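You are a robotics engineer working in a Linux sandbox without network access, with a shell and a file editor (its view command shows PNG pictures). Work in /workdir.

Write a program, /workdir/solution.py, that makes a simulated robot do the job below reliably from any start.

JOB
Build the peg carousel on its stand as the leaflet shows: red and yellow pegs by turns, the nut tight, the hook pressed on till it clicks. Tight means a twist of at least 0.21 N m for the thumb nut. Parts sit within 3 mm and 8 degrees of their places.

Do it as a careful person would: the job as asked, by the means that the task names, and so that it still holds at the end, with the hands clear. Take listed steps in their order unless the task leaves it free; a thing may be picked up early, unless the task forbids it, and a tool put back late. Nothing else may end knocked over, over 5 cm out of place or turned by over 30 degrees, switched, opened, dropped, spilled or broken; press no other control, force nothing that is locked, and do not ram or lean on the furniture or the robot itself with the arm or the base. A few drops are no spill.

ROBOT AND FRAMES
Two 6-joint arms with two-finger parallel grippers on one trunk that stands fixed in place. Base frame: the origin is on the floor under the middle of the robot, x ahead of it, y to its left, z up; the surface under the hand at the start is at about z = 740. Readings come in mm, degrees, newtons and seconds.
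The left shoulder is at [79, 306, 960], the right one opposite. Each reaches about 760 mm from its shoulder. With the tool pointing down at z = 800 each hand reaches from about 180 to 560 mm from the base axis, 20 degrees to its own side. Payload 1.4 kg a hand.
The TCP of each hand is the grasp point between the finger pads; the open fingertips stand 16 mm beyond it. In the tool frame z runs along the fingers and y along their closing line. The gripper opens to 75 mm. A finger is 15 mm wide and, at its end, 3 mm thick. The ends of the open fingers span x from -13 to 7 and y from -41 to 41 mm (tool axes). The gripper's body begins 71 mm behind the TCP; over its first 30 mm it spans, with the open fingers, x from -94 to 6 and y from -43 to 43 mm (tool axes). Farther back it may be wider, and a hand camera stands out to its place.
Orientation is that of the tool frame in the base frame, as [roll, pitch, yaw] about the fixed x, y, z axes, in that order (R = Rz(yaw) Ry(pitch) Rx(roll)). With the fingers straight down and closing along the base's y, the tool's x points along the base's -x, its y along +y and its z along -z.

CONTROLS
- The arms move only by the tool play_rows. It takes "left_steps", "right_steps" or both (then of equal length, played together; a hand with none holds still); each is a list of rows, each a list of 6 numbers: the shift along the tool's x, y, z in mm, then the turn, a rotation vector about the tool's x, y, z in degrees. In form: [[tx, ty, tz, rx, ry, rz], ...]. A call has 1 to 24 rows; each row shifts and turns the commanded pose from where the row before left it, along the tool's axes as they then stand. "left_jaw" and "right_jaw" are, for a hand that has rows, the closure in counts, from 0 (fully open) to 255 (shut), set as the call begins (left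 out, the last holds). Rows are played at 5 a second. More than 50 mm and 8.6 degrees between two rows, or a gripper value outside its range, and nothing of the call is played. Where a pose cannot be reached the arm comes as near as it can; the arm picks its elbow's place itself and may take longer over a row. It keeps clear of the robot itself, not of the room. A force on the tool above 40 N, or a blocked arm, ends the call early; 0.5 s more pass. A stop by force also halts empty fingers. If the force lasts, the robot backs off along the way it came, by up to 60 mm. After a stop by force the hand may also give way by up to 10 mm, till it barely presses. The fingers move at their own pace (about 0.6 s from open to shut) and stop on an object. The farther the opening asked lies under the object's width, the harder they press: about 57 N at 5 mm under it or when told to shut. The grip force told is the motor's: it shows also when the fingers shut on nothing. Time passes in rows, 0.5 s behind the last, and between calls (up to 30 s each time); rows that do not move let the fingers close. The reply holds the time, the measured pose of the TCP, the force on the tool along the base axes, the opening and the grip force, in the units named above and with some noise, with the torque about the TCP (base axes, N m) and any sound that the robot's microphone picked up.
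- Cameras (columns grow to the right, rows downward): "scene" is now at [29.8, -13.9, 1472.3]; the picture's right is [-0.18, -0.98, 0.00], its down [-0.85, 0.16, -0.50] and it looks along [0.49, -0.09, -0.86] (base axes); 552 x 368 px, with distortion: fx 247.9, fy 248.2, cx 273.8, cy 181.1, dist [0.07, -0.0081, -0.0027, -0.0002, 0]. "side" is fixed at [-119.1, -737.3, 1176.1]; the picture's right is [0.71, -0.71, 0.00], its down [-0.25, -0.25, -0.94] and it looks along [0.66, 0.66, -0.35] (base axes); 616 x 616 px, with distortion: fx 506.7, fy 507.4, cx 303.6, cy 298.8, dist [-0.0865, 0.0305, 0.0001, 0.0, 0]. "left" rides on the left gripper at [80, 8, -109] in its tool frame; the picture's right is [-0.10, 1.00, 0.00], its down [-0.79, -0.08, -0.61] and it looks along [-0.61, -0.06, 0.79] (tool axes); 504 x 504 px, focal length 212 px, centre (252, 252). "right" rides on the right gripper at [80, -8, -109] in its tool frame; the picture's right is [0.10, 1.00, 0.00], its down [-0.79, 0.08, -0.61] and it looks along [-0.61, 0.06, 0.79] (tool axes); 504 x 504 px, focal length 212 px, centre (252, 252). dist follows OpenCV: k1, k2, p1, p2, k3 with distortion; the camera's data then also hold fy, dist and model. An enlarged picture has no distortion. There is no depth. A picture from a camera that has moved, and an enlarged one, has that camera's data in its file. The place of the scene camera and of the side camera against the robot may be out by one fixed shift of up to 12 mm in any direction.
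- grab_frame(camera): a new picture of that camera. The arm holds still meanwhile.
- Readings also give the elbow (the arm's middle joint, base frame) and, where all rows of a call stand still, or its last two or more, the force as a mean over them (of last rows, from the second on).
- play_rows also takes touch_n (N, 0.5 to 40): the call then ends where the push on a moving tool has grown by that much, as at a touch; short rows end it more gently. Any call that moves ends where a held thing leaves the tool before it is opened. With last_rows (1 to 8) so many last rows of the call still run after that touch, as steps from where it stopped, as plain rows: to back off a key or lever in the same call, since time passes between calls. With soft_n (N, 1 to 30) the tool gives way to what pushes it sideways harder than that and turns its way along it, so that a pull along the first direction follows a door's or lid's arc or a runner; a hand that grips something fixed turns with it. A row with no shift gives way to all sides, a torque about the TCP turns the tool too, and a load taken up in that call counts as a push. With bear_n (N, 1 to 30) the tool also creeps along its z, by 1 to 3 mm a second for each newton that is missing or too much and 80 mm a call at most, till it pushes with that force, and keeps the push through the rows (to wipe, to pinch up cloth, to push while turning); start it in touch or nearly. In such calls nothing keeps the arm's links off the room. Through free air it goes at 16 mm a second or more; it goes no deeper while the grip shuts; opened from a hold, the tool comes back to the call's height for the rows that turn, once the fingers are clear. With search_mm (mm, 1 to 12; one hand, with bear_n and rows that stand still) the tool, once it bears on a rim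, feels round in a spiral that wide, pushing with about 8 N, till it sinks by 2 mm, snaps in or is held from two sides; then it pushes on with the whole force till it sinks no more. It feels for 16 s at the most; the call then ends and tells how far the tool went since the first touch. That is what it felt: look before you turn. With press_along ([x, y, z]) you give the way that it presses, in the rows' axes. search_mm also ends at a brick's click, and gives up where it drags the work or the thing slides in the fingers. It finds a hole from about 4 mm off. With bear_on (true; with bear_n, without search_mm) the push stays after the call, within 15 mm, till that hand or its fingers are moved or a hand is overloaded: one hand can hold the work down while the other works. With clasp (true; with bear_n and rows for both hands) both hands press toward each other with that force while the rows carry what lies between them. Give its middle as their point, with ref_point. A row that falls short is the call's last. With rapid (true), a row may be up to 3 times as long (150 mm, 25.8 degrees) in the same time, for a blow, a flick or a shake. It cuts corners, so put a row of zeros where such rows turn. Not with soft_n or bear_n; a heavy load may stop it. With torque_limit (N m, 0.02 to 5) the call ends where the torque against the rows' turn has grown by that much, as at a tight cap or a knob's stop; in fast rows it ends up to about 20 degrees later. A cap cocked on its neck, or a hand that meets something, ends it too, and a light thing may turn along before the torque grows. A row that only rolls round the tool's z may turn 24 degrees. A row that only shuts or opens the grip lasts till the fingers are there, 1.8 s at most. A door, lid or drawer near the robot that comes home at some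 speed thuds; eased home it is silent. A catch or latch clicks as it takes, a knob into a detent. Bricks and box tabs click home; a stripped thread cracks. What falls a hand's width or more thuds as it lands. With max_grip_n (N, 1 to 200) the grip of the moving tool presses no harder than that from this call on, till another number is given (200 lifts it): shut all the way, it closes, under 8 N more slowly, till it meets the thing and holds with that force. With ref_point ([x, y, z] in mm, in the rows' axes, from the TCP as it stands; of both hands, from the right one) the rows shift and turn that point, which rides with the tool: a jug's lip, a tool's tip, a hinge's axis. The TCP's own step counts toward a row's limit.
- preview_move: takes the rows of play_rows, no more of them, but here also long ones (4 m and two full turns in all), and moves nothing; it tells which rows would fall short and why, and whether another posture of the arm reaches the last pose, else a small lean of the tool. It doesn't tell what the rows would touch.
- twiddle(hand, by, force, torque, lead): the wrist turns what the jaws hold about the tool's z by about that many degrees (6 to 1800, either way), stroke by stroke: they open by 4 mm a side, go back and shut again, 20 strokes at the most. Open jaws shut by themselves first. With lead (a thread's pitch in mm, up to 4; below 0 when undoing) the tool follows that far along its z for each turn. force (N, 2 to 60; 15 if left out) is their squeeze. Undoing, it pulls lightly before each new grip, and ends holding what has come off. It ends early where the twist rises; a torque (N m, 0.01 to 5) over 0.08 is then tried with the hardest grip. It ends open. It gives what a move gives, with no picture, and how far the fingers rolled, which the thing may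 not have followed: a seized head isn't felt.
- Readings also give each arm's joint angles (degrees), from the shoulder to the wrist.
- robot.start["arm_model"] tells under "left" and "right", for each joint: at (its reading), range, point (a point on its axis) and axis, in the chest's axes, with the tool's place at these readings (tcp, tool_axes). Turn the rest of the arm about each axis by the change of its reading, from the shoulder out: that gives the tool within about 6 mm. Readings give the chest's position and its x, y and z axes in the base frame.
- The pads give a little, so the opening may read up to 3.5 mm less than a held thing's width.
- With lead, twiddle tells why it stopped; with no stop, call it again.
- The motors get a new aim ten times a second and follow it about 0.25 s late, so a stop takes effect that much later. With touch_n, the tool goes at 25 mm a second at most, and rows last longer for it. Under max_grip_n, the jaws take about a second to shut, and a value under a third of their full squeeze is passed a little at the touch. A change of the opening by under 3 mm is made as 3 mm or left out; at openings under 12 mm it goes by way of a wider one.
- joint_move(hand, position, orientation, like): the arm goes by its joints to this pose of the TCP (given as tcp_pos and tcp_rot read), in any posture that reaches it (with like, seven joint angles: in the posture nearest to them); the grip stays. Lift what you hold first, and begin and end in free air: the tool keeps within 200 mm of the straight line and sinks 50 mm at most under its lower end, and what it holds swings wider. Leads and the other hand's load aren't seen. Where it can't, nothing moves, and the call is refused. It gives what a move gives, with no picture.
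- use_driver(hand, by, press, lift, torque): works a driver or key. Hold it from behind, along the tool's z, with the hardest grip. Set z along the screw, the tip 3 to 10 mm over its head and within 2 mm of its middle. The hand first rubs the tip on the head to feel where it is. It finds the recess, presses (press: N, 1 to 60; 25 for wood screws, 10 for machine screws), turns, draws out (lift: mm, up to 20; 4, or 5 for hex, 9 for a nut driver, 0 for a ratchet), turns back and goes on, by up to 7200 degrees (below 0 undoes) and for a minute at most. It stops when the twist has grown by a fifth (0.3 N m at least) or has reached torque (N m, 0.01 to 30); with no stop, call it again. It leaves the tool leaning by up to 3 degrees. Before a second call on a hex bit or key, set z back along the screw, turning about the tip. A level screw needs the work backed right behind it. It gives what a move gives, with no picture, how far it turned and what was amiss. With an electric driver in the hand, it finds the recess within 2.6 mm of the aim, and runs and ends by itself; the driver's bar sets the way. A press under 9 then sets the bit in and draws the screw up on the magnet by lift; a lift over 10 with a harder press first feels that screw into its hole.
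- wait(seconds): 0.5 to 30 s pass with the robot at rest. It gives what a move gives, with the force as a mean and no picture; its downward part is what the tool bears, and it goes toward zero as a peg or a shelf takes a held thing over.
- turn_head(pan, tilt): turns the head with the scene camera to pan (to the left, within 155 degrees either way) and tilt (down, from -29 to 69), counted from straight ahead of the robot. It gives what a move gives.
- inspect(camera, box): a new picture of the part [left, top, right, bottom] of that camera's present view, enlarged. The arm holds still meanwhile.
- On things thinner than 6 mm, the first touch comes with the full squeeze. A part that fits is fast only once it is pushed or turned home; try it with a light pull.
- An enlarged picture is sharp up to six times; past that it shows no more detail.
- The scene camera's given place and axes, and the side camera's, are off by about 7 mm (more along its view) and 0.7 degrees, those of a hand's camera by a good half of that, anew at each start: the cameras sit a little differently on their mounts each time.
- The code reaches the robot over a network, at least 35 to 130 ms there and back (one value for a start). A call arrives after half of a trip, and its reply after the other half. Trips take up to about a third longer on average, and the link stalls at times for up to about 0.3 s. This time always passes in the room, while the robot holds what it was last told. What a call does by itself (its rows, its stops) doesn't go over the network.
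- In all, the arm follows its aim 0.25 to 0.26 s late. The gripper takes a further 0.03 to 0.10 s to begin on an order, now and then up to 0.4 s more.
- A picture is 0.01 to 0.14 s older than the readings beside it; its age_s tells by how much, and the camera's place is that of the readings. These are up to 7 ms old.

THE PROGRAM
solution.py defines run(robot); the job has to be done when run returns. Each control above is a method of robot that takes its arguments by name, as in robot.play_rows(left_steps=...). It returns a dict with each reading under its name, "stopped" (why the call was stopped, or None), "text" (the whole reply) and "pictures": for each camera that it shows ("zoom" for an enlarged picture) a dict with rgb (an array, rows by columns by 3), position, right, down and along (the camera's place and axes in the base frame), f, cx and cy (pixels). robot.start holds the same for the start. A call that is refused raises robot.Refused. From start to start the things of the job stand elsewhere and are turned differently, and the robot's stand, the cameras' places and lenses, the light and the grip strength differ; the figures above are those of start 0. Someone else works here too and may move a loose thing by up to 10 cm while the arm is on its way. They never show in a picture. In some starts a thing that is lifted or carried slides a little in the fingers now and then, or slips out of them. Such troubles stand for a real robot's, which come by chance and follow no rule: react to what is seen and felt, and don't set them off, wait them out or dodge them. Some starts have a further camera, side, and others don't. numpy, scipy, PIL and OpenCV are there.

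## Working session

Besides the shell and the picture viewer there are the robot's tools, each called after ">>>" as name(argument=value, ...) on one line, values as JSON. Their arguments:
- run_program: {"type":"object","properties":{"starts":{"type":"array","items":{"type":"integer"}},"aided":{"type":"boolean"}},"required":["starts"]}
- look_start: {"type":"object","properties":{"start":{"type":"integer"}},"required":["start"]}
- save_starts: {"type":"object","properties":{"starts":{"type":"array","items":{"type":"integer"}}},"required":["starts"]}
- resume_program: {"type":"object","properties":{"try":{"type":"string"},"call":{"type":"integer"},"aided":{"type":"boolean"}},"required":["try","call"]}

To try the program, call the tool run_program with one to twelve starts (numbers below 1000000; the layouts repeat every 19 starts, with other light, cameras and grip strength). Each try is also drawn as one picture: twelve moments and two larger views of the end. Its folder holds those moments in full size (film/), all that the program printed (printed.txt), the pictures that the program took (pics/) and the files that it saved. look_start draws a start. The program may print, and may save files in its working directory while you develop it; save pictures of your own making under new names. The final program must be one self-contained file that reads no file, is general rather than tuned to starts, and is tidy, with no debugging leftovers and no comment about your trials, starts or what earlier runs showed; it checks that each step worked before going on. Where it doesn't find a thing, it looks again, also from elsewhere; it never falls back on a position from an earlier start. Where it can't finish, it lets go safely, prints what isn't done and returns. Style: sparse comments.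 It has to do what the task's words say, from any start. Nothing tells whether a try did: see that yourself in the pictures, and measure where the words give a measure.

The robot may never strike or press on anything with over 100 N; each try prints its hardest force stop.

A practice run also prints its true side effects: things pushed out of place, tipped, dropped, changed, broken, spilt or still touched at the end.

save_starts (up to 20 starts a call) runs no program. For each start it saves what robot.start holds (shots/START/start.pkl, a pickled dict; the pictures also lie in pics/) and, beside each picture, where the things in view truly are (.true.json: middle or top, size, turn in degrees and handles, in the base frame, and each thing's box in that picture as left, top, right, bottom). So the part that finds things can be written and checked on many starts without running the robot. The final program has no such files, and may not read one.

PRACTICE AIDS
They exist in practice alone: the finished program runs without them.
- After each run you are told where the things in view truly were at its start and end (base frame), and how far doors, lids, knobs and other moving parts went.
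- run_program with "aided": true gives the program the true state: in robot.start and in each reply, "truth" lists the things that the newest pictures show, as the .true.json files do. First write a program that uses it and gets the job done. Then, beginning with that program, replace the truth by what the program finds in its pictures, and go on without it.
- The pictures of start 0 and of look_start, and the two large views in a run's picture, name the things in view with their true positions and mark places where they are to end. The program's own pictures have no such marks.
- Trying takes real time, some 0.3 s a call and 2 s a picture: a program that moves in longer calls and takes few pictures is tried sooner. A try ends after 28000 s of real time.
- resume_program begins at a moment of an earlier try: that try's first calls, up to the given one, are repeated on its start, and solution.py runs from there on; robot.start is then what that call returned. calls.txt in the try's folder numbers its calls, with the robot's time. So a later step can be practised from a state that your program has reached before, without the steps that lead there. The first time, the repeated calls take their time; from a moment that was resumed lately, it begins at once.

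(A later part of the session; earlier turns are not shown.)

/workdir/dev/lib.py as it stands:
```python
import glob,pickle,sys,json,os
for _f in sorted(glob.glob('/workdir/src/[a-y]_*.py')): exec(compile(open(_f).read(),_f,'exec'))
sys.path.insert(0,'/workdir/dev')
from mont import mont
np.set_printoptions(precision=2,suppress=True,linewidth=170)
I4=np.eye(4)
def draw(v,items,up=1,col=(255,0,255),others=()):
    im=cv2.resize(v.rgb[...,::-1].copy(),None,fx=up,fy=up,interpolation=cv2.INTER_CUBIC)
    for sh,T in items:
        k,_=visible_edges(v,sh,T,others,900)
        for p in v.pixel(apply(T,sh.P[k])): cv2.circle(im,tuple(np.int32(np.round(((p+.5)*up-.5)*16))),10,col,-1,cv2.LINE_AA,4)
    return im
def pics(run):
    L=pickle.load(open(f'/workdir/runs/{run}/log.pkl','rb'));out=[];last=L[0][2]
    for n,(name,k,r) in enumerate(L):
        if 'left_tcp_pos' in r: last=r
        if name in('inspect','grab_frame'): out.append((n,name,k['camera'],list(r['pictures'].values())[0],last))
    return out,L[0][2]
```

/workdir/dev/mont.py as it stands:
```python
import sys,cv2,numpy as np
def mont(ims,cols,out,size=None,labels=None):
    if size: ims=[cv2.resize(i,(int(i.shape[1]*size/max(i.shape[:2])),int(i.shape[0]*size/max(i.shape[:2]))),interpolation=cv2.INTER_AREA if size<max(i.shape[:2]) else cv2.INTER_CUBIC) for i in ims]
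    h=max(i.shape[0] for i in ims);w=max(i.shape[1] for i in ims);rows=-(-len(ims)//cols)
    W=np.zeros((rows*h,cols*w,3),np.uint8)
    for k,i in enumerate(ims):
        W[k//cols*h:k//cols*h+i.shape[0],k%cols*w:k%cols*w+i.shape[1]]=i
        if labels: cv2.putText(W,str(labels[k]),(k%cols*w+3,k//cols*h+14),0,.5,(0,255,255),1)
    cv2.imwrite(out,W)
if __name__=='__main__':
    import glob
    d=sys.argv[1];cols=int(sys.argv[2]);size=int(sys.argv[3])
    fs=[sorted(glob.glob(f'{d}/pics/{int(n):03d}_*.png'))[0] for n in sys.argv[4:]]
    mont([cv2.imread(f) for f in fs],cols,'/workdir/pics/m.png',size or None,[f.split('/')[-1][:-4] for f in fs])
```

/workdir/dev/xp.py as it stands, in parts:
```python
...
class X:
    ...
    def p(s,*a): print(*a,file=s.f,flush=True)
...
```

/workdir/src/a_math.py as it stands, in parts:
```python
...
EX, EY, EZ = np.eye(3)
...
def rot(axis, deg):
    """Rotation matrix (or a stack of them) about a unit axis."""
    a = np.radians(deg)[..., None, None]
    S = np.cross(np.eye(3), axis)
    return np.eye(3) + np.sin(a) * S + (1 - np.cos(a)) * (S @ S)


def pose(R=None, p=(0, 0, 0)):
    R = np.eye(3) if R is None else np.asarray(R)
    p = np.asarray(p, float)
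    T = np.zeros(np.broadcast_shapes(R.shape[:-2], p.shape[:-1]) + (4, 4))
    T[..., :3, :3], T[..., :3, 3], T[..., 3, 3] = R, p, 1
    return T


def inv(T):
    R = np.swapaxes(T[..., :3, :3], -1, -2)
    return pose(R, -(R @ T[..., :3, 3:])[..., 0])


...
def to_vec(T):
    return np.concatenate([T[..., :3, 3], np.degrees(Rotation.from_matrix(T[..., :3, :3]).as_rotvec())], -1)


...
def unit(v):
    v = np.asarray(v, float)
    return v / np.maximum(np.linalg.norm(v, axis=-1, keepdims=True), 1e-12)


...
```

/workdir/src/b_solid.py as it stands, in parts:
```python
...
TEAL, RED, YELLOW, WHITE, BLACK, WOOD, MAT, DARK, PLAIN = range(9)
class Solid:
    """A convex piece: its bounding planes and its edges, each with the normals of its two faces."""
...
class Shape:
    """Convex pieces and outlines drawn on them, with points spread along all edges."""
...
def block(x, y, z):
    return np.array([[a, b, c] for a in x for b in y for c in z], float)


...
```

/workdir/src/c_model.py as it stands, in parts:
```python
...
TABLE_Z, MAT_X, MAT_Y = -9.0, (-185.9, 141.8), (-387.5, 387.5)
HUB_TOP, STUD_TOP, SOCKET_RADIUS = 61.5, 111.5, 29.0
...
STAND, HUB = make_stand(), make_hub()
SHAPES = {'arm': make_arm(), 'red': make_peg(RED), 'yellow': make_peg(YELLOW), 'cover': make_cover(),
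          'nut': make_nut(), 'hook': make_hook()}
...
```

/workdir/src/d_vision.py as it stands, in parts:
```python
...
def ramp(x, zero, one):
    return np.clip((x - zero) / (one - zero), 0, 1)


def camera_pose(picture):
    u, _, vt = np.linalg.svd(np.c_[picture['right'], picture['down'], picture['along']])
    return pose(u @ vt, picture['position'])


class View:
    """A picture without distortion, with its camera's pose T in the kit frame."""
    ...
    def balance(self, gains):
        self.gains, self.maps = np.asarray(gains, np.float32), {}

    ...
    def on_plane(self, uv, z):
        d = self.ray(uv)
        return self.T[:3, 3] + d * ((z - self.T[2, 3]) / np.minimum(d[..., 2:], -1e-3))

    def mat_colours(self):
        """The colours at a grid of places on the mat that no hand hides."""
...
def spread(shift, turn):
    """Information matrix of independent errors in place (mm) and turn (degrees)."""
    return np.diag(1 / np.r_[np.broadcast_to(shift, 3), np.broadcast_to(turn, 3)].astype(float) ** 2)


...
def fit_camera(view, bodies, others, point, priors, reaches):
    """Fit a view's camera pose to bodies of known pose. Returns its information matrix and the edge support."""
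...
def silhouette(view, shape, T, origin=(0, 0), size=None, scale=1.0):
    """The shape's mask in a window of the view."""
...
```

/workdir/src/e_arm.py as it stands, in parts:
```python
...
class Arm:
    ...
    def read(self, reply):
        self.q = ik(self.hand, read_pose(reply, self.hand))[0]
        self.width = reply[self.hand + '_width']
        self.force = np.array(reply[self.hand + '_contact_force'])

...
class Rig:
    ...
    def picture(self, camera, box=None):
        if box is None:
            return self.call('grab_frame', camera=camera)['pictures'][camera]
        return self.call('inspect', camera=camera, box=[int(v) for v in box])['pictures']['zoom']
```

View /workdir/pics/m.png

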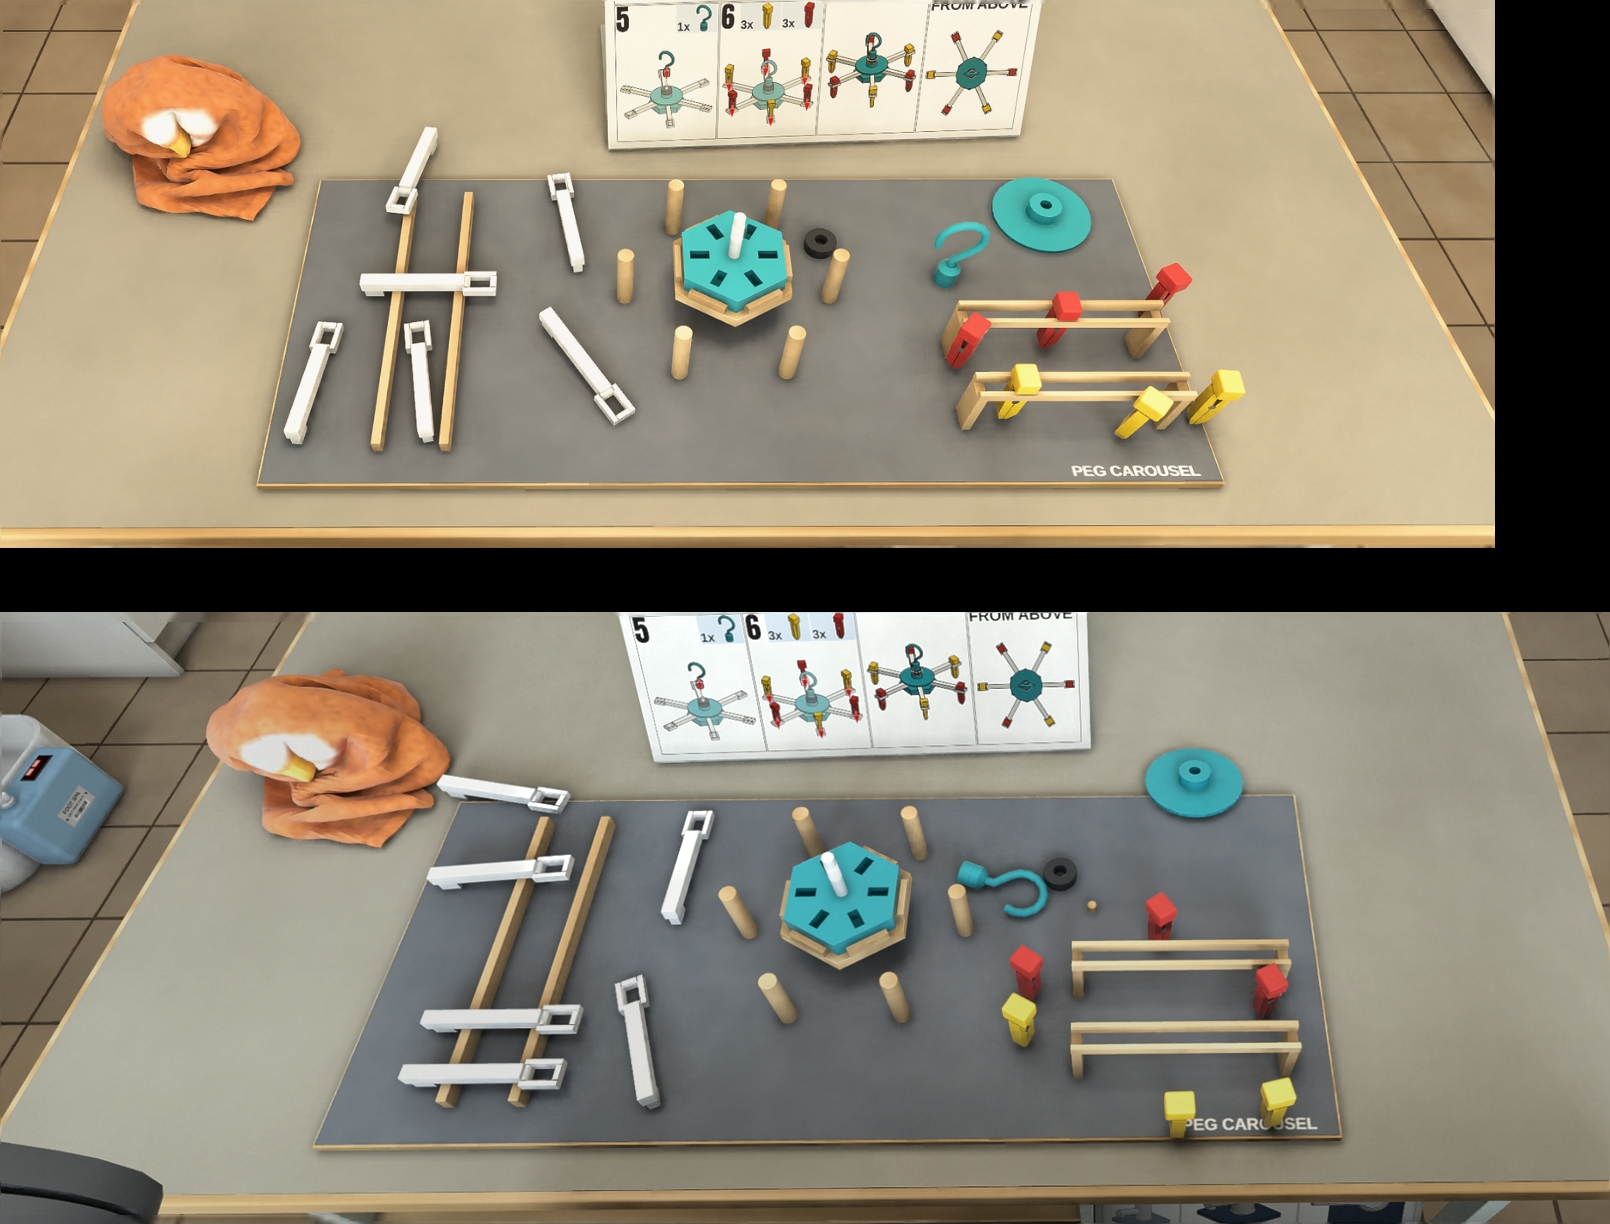

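```bash
cd /workdir; cat > src/f_find.py <<'E'


# ---------------------------------------------------------------- finding things in pictures

ORIGIN, STILL = np.zeros(3), np.eye(4)
WORK_X, WORK_Y = (-215.0, 300.0), (-530.0, 530.0)
COLOURS = {'arm': WHITE, 'red': RED, 'yellow': YELLOW, 'cover': TEAL, 'nut': BLACK, 'hook': TEAL}
COUNTS = {'arm': 6, 'red': 3, 'yellow': 3, 'cover': 1, 'hook': 1, 'nut': 1}


def resting(kind, R):
    """The pose in which a part turned by R has its middle over the origin and touches z = 0."""
    shape = SHAPES[kind]
    return pose(R, [*-(R @ shape.centre)[:2], -(shape.corners @ R[2]).min()])


def rest_poses(kind):
    """The ways in which a part lies on a flat top, each with the turn after which it looks the same."""
    peg = [(np.eye(3), 180), (rot(EY, 90), 360), (rot(EX, 83.5), 360), (rot(EX, 180), 180)]
    ways = {'arm': [(rot(EY, 5.3), 360), (rot(EY, 2.7) @ rot(EX, 90) @ rot(EZ, 0), 360), (rot(EY, 2.7) @ rot(EX, -90), 360),
                    (rot(EX, 180), 360)],
            'red': peg, 'yellow': peg, 'cover': [(np.eye(3), 0), (rot(EX, 180), 0)], 'nut': [(np.eye(3), 0), (rot(EX, 90), 180)],
            'hook': [(np.eye(3), 360), (rot(EY, 96), 360), (rot(EY, -96), 360)]}[kind]
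    if kind == 'arm':
        ways[1:3] = [(rot(EY, -2.7) @ rot(EX, s), 360) for s in (90, -90)]
    return [(resting(kind, R), period) for R, period in ways]


RESTS = {kind: rest_poses(kind) for kind in SHAPES}


def white_balance(view):
    mat = view.mat_colours()
    if len(mat) > 12:
        grey = np.median(mat, 0)
        view.balance(grey.mean() / grey)
    return view.gains


def blobs(mask, least):
    count, labels, stats, _ = cv2.connectedComponentsWithStats(mask.astype(np.uint8))
    return [(labels == n, stats[n]) for n in np.argsort(-stats[:, 4]) if n and stats[n, 4] >= least]


def disc(radius):
    return cv2.getStructuringElement(cv2.MORPH_ELLIPSE, (2 * int(radius) + 1,) * 2)


def find_kit(picture, top):
    """The kit's pose in the base frame from a wide picture, or None. top is the likely height of the mat."""
    camera = camera_pose(picture)
    view = View(picture, camera)
    grey = view.image[(view.image.min(2) > 60) & (view.image.max(2) < 240)].mean(0)
    view.balance((grey.mean() / grey) ** 0.6)
    places = []
    for mask, _ in blobs(cv2.morphologyEx(view.share(TEAL), cv2.MORPH_CLOSE, disc(2)) > 0.4, 60):
        P = view.on_plane(np.argwhere(mask)[:, ::-1], top + HUB_TOP - 4)
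        if np.hypot(*P.mean(0)[:2]) < 1000:
            places.append((np.abs(P.std(0)[:2] - 23).sum(), P.mean(0)))
    for yaw in sorted(range(-176, 180, 8), key=abs):
        for _, place in sorted(places, key=lambda p: p[0])[:4]:
            view = View(picture, inv(pose(rot(EZ, yaw), [*place[:2], top])) @ camera)
            white_balance(view)
            centre = inv(view.T)[:3, 3]
            _, support, count = fit_camera(view, [(STAND, STILL), (HUB, STILL)], [], centre,
                                           [(view.T, spread(8, [0.7, 0.7, 6]))], [8, 5, 3, 2])
            if support > 0.5 and count > 150:
                kit = camera @ inv(view.T)
                return pose(rot(EZ, np.degrees(np.arctan2(kit[1, 0], kit[0, 0]))), kit[:3, 3])


def mosaic(wide, tiles, f=1000.0):
    """Enlarged pictures joined into one, with the exposure of the wide picture."""
    spans = [(np.array([[0, 0], t['rgb'].shape[1::-1]]) - [t['cx'], t['cy']]) / t['f'] * f for t in tiles]
    low = np.min(spans, (0, 1))
    size = tuple(int(v) for v in np.max(spans, (0, 1)) - low)

    def laid(picture, image):
        s = f / picture['f']
        shift = (0.5 - np.array([picture['cx'], picture['cy']])) * s - low - 0.5
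        return cv2.warpAffine(image, np.c_[np.eye(2) * s, shift], size).astype(np.float32)

    rough = laid(wide, wide['rgb'])
    total, weight = rough * 1e-4, np.full(rough.shape[:2], 1e-4, np.float32)
    for tile in tiles:
        rows, columns = (np.minimum(np.arange(n), np.arange(n)[::-1]) for n in tile['rgb'].shape[:2])
        share = laid(tile, ramp(np.minimum.outer(rows, columns), 1, 26).astype(np.float32))
        image = laid(tile, tile['rgb'])
        a, b = rough[::3, ::3][share[::3, ::3] > 0.5], image[::3, ::3][share[::3, ::3] > 0.5]
        plain = (b.max(1) < 235) & (a.min(1) > 30)
        total += image * np.median(a[plain] / np.maximum(b[plain], 1), 0) * share[..., None]
        weight += share
    return dict(wide, rgb=total / weight[..., None], f=f, cx=-low[0], cy=-low[1])


def outline_on_table(view, mask):
    return view.on_plane(cv2.convexHull(cv2.findNonZero(mask.astype(np.uint8)))[:, 0], TABLE_Z)


def area_mask(view, x, y, z):
    return silhouette(view, Shape([Solid(block(x, y, z), PLAIN)], step=100), STILL) > 0


def find_clutter(view):
    """The leaflet and other large things on the table as rough solids, and the pixels that they cover."""
    px = view.f / np.linalg.norm(view.T[:3, 3])
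    table = area_mask(view, (WORK_X[0] + 15, 450), (-590, 590), (TABLE_Z, TABLE_Z + 1))
    table &= ~area_mask(view, MAT_X, MAT_Y, (TABLE_Z, 0))
    plain = np.median(view.image[table], 0)
    tint = np.linalg.norm(unit(view.image) - unit(plain), axis=2)
    card = cv2.morphologyEx(((view.share(WHITE) > 0.5) & table).astype(np.uint8), cv2.MORPH_CLOSE, disc(3 * px))
    for contour in cv2.findContours(card, cv2.RETR_EXTERNAL, cv2.CHAIN_APPROX_SIMPLE)[0]:
        cv2.drawContours(card, [contour], -1, 1, -1)
    solids, covered = [], np.zeros_like(card)

    def cover(mask):
        cv2.fillConvexPoly(covered, cv2.convexHull(cv2.findNonZero(mask.astype(np.uint8))), 1)

    for mask, _ in blobs(cv2.morphologyEx(card, cv2.MORPH_OPEN, np.ones((int(28 * px),) * 2, np.uint8)), 5000 * px * px):
        P = outline_on_table(view, mask)
        sides = np.roll(P, -1, 0) - P
        n = np.argmax(np.linalg.norm(sides, axis=1) * ((P + sides / 2)[:, 0] < P[:, 0].mean()))
        along = unit(sides[n])
        back = np.cross(along, EZ) * np.sign(along[1])
        reach = (P[np.abs((P - P[n]) @ back) < 25] - P[n]) @ along
        solids.append(Solid([P[n] + along * a + back * b + EZ * z for a in (reach.min() - 4, reach.max() + 4)
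                             for b, z in ((-5, 0), (150, 0), (150, 270), (55, 270))], PLAIN))
        cover(mask)
    other = ((tint > 0.13) & (view.share(TEAL) < 0.1) & table & (covered == 0)).astype(np.uint8)
    other = cv2.morphologyEx(cv2.morphologyEx(other, cv2.MORPH_CLOSE, disc(3 * px)), cv2.MORPH_OPEN, disc(16 * px))
    for mask, _ in blobs(other, 3000 * px * px):
        P = outline_on_table(view, mask)
        solids.append(Solid(np.r_[P, P.mean(0) + 0.85 * (P - P.mean(0)) + 110 * EZ], PLAIN))
        cover(mask)
    return solids, cv2.dilate(covered, disc(3 * px)) > 0
E
cat > dev/s1.py <<'E'
exec(open('/workdir/dev/lib.py').read())
def load(s):
    o=pickle.load(open(sorted(glob.glob(f'/workdir/runs/01[12]_start{s}/out.pkl'))[-1],'rb'));K=find_kit(o['all'],749)
    m=mosaic(o['all'],[t for b,t in o['tiles']]);v=View(m,inv(K)@camera_pose(m));g=white_balance(v)
    H,sup,c=fit_camera(v,[(STAND,I4),(HUB,I4)],[],inv(v.T)[:3,3],[(v.T,spread(8,1))],[10,6,3,2,2])
    return o,K,v,sup
if __name__=='__main__':
  ims=[]
  for s in (0,1,2,4,5,7,8,10):
    t=time.time();o,K,v,sup=load(s);t1=time.time();sol,cov=find_clutter(v)
    print(s,K[:3,3]-[*o['hub'][:2],749],to_vec(K)[5].round(2),v.gains,'%.2f'%sup,np.median(v.mat_colours()),'%.1f %.1f'%(t1-t,time.time()-t1),[(a.low[:2].round(),a.high[:2].round()) for a in sol])
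    im=np.dstack([v.share(TEAL)+v.share(WHITE)+.6*v.share(BLACK),v.share(TEAL)+v.share(YELLOW)+v.share(WHITE)+.25*v.share(WOOD),v.share(RED)+v.share(YELLOW)+v.share(WHITE)+.4*v.share(WOOD)])
    im[cov]*=.3;im[cov]+=.2
    ims.append(np.clip(im*255,0,255).astype(np.uint8))
  mont(ims,2,'pics/m.png',800)
E
python3 dev/s1.py
```

```text
0 [ 7.2  -4.11 -2.95] 0.13 [0.95 0.98 1.07] 0.80 129.62651 0.5 0.1 [(array([ 186., -322.]), array([360., 116.])), (array([100., 419.]), array([332., 591.]))]Traceback (most recent call last):
  File "/workdir/dev/s1.py", line 10, in <module>
    t=time.time();o,K,v,sup=load(s);t1=time.time();sol,cov=find_clutter(v)
                            ~~~~^^^
  File "/workdir/dev/s1.py", line 4, in load
    m=mosaic(o['all'],[t for b,t in o['tiles']]);v=View(m,inv(K)@camera_pose(m));g=white_balance(v)
                                                          ~~~^^^
  File "/workdir/src/a_math.py", line 32, in inv
    R = np.swapaxes(T[..., :3, :3], -1, -2)
                    ~^^^^^^^^^^^^^
TypeError: 'NoneType' object is not subscriptable
```

View /workdir/pics/m.png

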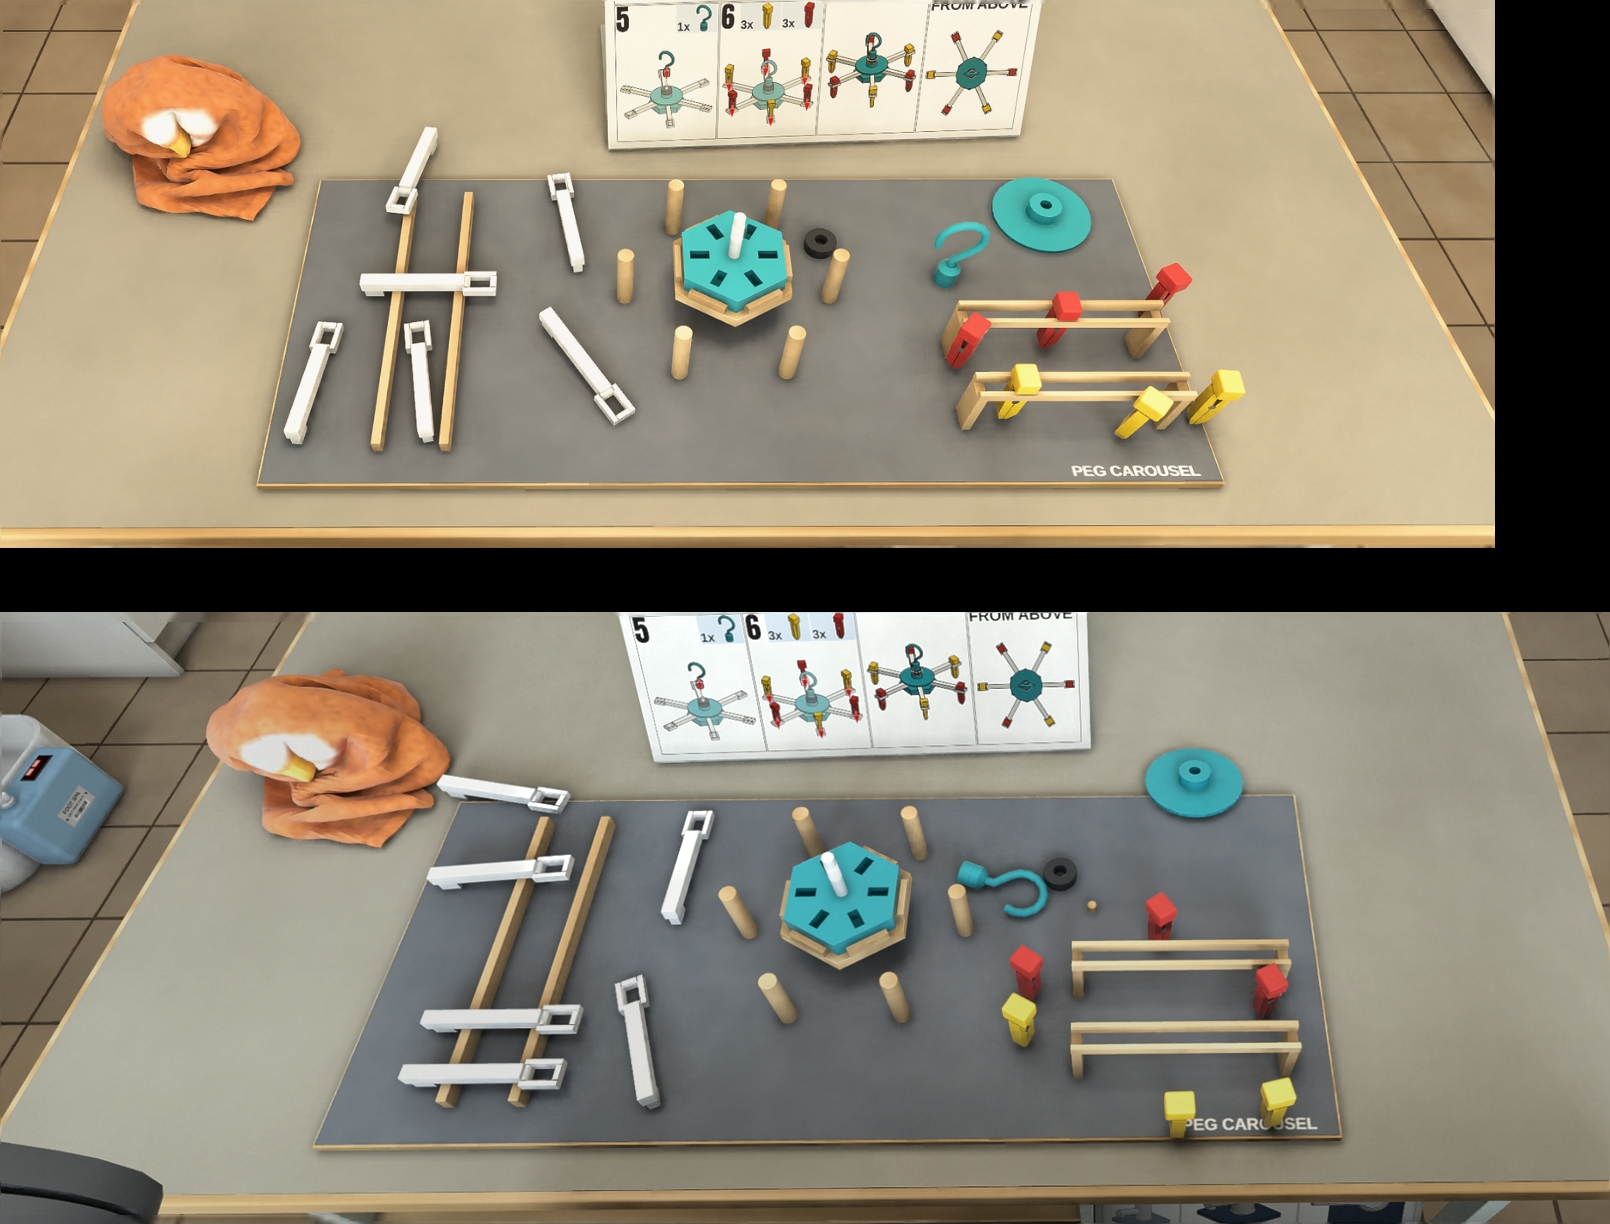

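```bash
cd /workdir; ls; wc -l src/*.py dev/*.py
```

```text
__pycache__
dev
pics
runs
sheet.py
shots
solution.py
src
start0
  155 src/a_math.py
  125 src/b_solid.py
   94 src/c_model.py
  243 src/d_vision.py
  160 src/e_arm.py
  135 src/f_find.py
  123 dev/b_solid_old.py
   15 dev/bp.py
   19 dev/e1.py
   28 dev/e2.py
   40 dev/exp1.py
   17 dev/exp2.py
   40 dev/exp3.py
   19 dev/exp4.py
   14 dev/exp5.py
   24 dev/exp6.py
   13 dev/g1.py
   13 dev/g2.py
   26 dev/g3.py
   14 dev/g4.py
    8 dev/g5.py
  116 dev/geo.py
   25 dev/k0.py
   18 dev/lib.py
   14 dev/mont.py
   14 dev/plot.py
   15 dev/s1.py
    8 dev/t1.py
   31 dev/xp.py
 1566 total
```

```bash
cd /workdir; cat src/a_math.py src/b_solid.py
```

```text
import time

import cv2
import numpy as np
from scipy.optimize import least_squares
from scipy.spatial import ConvexHull
from scipy.spatial.transform import Rotation

HANDS = ('left', 'right')
OTHER = {'left': 'right', 'right': 'left'}
EX, EY, EZ = np.eye(3)


# ---------------------------------------------------------------- rigid motions

def rot(axis, deg):
    """Rotation matrix (or a stack of them) about a unit axis."""
    a = np.radians(deg)[..., None, None]
    S = np.cross(np.eye(3), axis)
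    return np.eye(3) + np.sin(a) * S + (1 - np.cos(a)) * (S @ S)


def pose(R=None, p=(0, 0, 0)):
    R = np.eye(3) if R is None else np.asarray(R)
    p = np.asarray(p, float)
    T = np.zeros(np.broadcast_shapes(R.shape[:-2], p.shape[:-1]) + (4, 4))
    T[..., :3, :3], T[..., :3, 3], T[..., 3, 3] = R, p, 1
    return T


def inv(T):
    R = np.swapaxes(T[..., :3, :3], -1, -2)
    return pose(R, -(R @ T[..., :3, 3:])[..., 0])


def apply(T, P):
    P = np.asarray(P, float)
    if P.ndim == 1:
        return T[..., :3, :3] @ P + T[..., :3, 3]
    return P @ np.swapaxes(T[..., :3, :3], -1, -2) + T[..., None, :3, 3]


def shifted(T, d):
    T = T.copy()
    T[..., :3, 3] += d
    return T


def turned(T, R, about):
    """T turned by R about a point, both given in the outer frame."""
    about = np.asarray(about, float)
    return pose(R, about - R @ about) @ T


def from_vec(v):
    v = np.asarray(v, float)
    return pose(Rotation.from_rotvec(np.radians(v[..., 3:])).as_matrix(), v[..., :3])


def to_vec(T):
    return np.concatenate([T[..., :3, 3], np.degrees(Rotation.from_matrix(T[..., :3, :3]).as_rotvec())], -1)


def gap(A, B):
    """Distance (mm) and angle (degrees) between two poses."""
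    v = to_vec(inv(A) @ B)
    return np.linalg.norm(v[:3]), np.linalg.norm(v[3:])


def blend(A, B, s):
    v = to_vec(inv(A) @ B)
    return A @ from_vec(np.multiply.outer(s, v))


def unit(v):
    v = np.asarray(v, float)
    return v / np.maximum(np.linalg.norm(v, axis=-1, keepdims=True), 1e-12)


def angle(a, b):
    return np.degrees(np.arccos(np.clip(np.sum(unit(a) * unit(b), -1), -1, 1)))


def swing(a, b):
    """The smallest rotation that takes direction a to direction b."""
    axis = np.cross(a, b)
    if np.linalg.norm(axis) < 1e-9:
        axis = np.cross(a, EX if abs(a[0]) < 0.9 else EY)
    return rot(unit(axis), angle(a, b))


def wrap(deg):
    return (np.asarray(deg) + 180) % 360 - 180


# ---------------------------------------------------------------- arm kinematics
# Joints: base turn, shoulder, elbow, wrist pitch, wrist swing (0 = straight), roll.

SHOULDER_OUT, UPPER_ARM, FOREARM, FOREARM_BEND, WRIST = 20.0, 264.0, 252.24, 13.76, 74.0
TOOL_OFFSET = np.array([44.0, 0.0, 166.3])
ARM_BASE = {'left': np.array([60.0, 300.0, 960.0]), 'right': np.array([60.0, -300.0, 960.0])}
LOW, HIGH = np.array([-120, -60, 26.0, -87, -87, -117]), np.array([120, 115, 160.0, 87, 87, 117])


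def arm_chain(hand, q):
    """Tool pose and the points shoulder, elbow, wrist pitch, wrist centre."""
    q = np.asarray(q, float)
    R1 = rot(EZ, q[..., 0])
    shoulder = ARM_BASE[hand] + R1 @ (SHOULDER_OUT * EX)
    elbow = shoulder + R1 @ rot(EY, q[..., 1]) @ (UPPER_ARM * EZ)
    pitch = elbow + R1 @ rot(EY, q[..., 1] + q[..., 2] - FOREARM_BEND) @ (FOREARM * EZ)
    R4 = R1 @ rot(EY, q[..., 1] + q[..., 2] + q[..., 3])
    wrist = pitch + R4 @ (WRIST * EZ)
    R = R4 @ rot(EX, q[..., 4]) @ rot(EZ, q[..., 5])
    return pose(R, wrist + R @ TOOL_OFFSET), np.stack([shoulder, elbow, pitch, wrist], -2)


def fk(hand, q):
    return arm_chain(hand, q)[0]


def ik(hand, T, zero=0.0):
    """Joint readings (elbow up) and the margin in degrees to the nearest limit; below 0 is out of reach."""
    R = T[..., :3, :3]
    w = T[..., :3, 3] - R @ TOOL_OFFSET - ARM_BASE[hand]
    q0 = np.degrees(np.arctan2(w[..., 1], w[..., 0]))
    M = rot(EZ, -q0) @ R
    q4 = np.degrees(np.arcsin(np.clip(-M[..., 1, 2], -1, 1)))
    q5 = np.degrees(np.arctan2(M[..., 1, 0], M[..., 1, 1]))
    total = np.arctan2(M[..., 0, 2], M[..., 2, 2])
    r = np.hypot(w[..., 0], w[..., 1]) - SHOULDER_OUT - WRIST * np.sin(total)
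    z = w[..., 2] - WRIST * np.cos(total)
    d = np.hypot(r, z)
    bend = np.arccos(np.clip((d * d - UPPER_ARM ** 2 - FOREARM ** 2) / (2 * UPPER_ARM * FOREARM), -1, 1))
    q1 = np.degrees(np.arctan2(r, z) - np.arctan2(FOREARM * np.sin(bend), UPPER_ARM + FOREARM * np.cos(bend)))
    q2 = np.degrees(bend) + FOREARM_BEND
    q = np.stack([q0, q1, q2, wrap(np.degrees(total) - q1 - q2), q4, q5], -1) - zero
    margin = np.minimum(q - LOW, HIGH - q).min(-1)
    return q, np.where(d > UPPER_ARM + FOREARM, margin + UPPER_ARM + FOREARM - d, margin)


def read_pose(reply, hand):
    return pose(Rotation.from_euler('xyz', reply[hand + '_tcp_rot'], degrees=True).as_matrix(),
                reply[hand + '_tcp_pos'])


def read_joints(reply, hand):
    a = np.array(reply[hand + '_joint angles'], float)
    s = -1 if hand == 'left' else 1
    return np.array([s * a[0], a[1], a[3], a[4], s * (a[5] - 90), s * a[6]])


def joints_told(hand, q):
    s = -1 if hand == 'left' else 1
    return [float(v) for v in (s * q[0], q[1], 0, q[2], q[3], 90 + s * q[4], s * q[5])]


# ---------------------------------------------------------------- shapes made of convex pieces

TEAL, RED, YELLOW, WHITE, BLACK, WOOD, MAT, DARK, PLAIN = range(9)


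class Solid:
    """A convex piece: its bounding planes and its edges, each with the normals of its two faces."""

    def __init__(self, points, colour, crease=35.0, drawn=True):
        self.points, self.colour, self.drawn = np.asarray(points, float), colour, drawn
        hull = ConvexHull(self.points)
        eq = hull.equations
        self.planes = eq[np.unique(np.round(eq, 4), axis=0, return_index=True)[1]]
        self.low, self.high = self.points.min(0), self.points.max(0)
        self.centre = (self.low + self.high) / 2
        self.radius = np.linalg.norm(self.points - self.centre, axis=1).max()
        self.edges = []
        for f, (corners, neighbours) in enumerate(zip(hull.simplices, hull.neighbors)):
            for k, g in enumerate(neighbours):
                cos = eq[f, :3] @ eq[g, :3]
                if g > f and cos < 0.99999:
                    self.edges.append((*np.delete(corners, k), eq[f, :3], eq[g, :3], cos < np.cos(np.radians(crease))))

    def depth(self, P):
        """Distance outside the piece (a lower bound); below 0 inside."""
        return (P @ self.planes[:, :3].T + self.planes[:, 3]).max(-1)

    def hides(self, P, eye, grow=0.0, skip=0.6):
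        """Whether the piece lies between each point and the eye."""
        ray = eye - P
        length = np.linalg.norm(ray, axis=1)
        ray = ray / length[:, None]
        to_centre = self.centre - P
        t = np.clip((to_centre * ray).sum(1), 0, length)
        near = np.flatnonzero(np.linalg.norm(to_centre - ray * t[:, None], axis=1) < self.radius + 2 * max(grow, 0))
        hidden = np.zeros(len(P), bool)
        if len(near):
            out = P[near] @ self.planes[:, :3].T + self.planes[:, 3] - grow
            rate = ray[near] @ self.planes[:, :3].T
            rate[np.abs(rate) < 1e-9] = 1e-9
            hit = -out / rate
            enter = np.where(rate < 0, hit, skip).max(1)
            leave = np.where(rate > 0, hit, length[near, None]).min(1)
            hidden[near] = leave > np.maximum(enter, skip)
        return hidden


class Shape:
    """Convex pieces and outlines drawn on them, with points spread along all edges."""

    def __init__(self, solids, outlines=(), step=1.5):
        self.solids = solids
        corners, edges = [], []
        for n, s in enumerate(solids):
            base = sum(map(len, corners))
            corners.append(s.points)
            if s.drawn:
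                edges += [(base + i, base + j, a, b, sharp, s.colour, n) for i, j, a, b, sharp in s.edges]
        for ring, colour in outlines:
            base = sum(map(len, corners))
            corners.append(ring)
            normal = unit(np.cross(ring[1] - ring[0], ring[2] - ring[1]))
            edges += [(base + i, base + (i + 1) % len(ring), normal, normal, True, colour, -1) for i in range(len(ring))]
        self.corners = np.concatenate(corners)
        i, j, n1, n2, sharp, colour, owner = (np.array(v) for v in zip(*edges))
        length = np.linalg.norm(self.corners[j] - self.corners[i], axis=1)
        count = np.maximum(1, np.round(length / np.maximum(step, np.minimum(length / 40, 3 * step)))).astype(int)
        e = np.repeat(np.arange(len(i)), count)
        t = (np.arange(len(e)) - np.repeat(np.cumsum(count) - count, count) + 0.5) / count[e]
        P = self.corners[i[e]] * (1 - t[:, None]) + self.corners[j[e]] * t[:, None]
        keep = np.ones(len(P), bool)
        for n, s in enumerate(solids):
            near = np.flatnonzero((P > s.low - 0.1).all(1) & (P < s.high + 0.1).all(1) & (owner[e] != n))
            keep[near] &= s.depth(P[near]) > np.where(colour[e[near]] == s.colour, 0.05, -0.05)
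        e, self.P, self.t = e[keep], P[keep], t[keep]
        self.i, self.j, self.n1, self.n2, self.sharp, self.colour = i[e], j[e], n1[e], n2[e], sharp[e], colour[e]
        self.tangent = unit(self.corners[self.j] - self.corners[self.i])
        self.spacing, self.flat = (length / count)[e], owner[e] < 0
        self.outward = np.where(self.flat[:, None], np.cross(self.tangent, self.n1), unit(self.n1 + self.n2))
        self.low, self.high = self.corners.min(0), self.corners.max(0)
        self.centre = (self.low + self.high) / 2
        self.radius = np.linalg.norm(self.corners - self.centre, axis=1).max()

    def hides(self, P, eye, grow=0.0):
        hidden = np.zeros(len(P), bool)
        for s in self.solids:
            hidden |= s.hides(P, eye, grow)
        return hidden


def block(x, y, z):
    return np.array([[a, b, c] for a in x for b in y for c in z], float)


def circle(radius, z, sides=24, phase=0.0, at=(0, 0)):
    a = np.radians(phase + np.arange(sides) * 360 / sides)
    return np.c_[at[0] + radius * np.cos(a), at[1] + radius * np.sin(a), np.full(sides, z)]


def lathe(profile, sides=24, phase=0.0, at=(0, 0)):
    """Corner points of a round piece from its (radius, height) pairs."""
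    return np.concatenate([circle(r, z, sides, phase, at) for r, z in profile])


def rectangle(x, y, z):
    return np.array([[x[0], y[0], z], [x[1], y[0], z], [x[1], y[1], z], [x[0], y[1], z]], float)


def rounded_block(x, y, z, r):
    """A block with its edges bevelled in two steps."""
    low, high = np.array([x[0], y[0], z[0]]) + r, np.array([x[1], y[1], z[1]]) - r
    ways = unit([[1, 0, 0], [0, 1, 0], [0, 0, 1], [1, 1, 0], [1, 0, 1], [0, 1, 1]])
    return np.concatenate([np.where(s > 0, high, low) + r * ways * s for s in block(*[(-1, 1)] * 3)])


def wire(path, radius, colour):
    """A round wire along a path of (y, z) points."""
    path = np.c_[np.zeros(len(path)), path]
    way = unit(np.diff(path, axis=0))
    way = unit(np.r_[way[:1], way[:-1] + way[1:], way[-1:]])
    a = np.radians(np.arange(12) * 30.0)[:, None]
    rings = [p + radius * (np.cos(a) * EX + np.sin(a) * np.cross(w, EX)) for p, w in zip(path, way)]
    return [Solid(np.r_[a, b], colour, crease=120) for a, b in zip(rings, rings[1:])]
```

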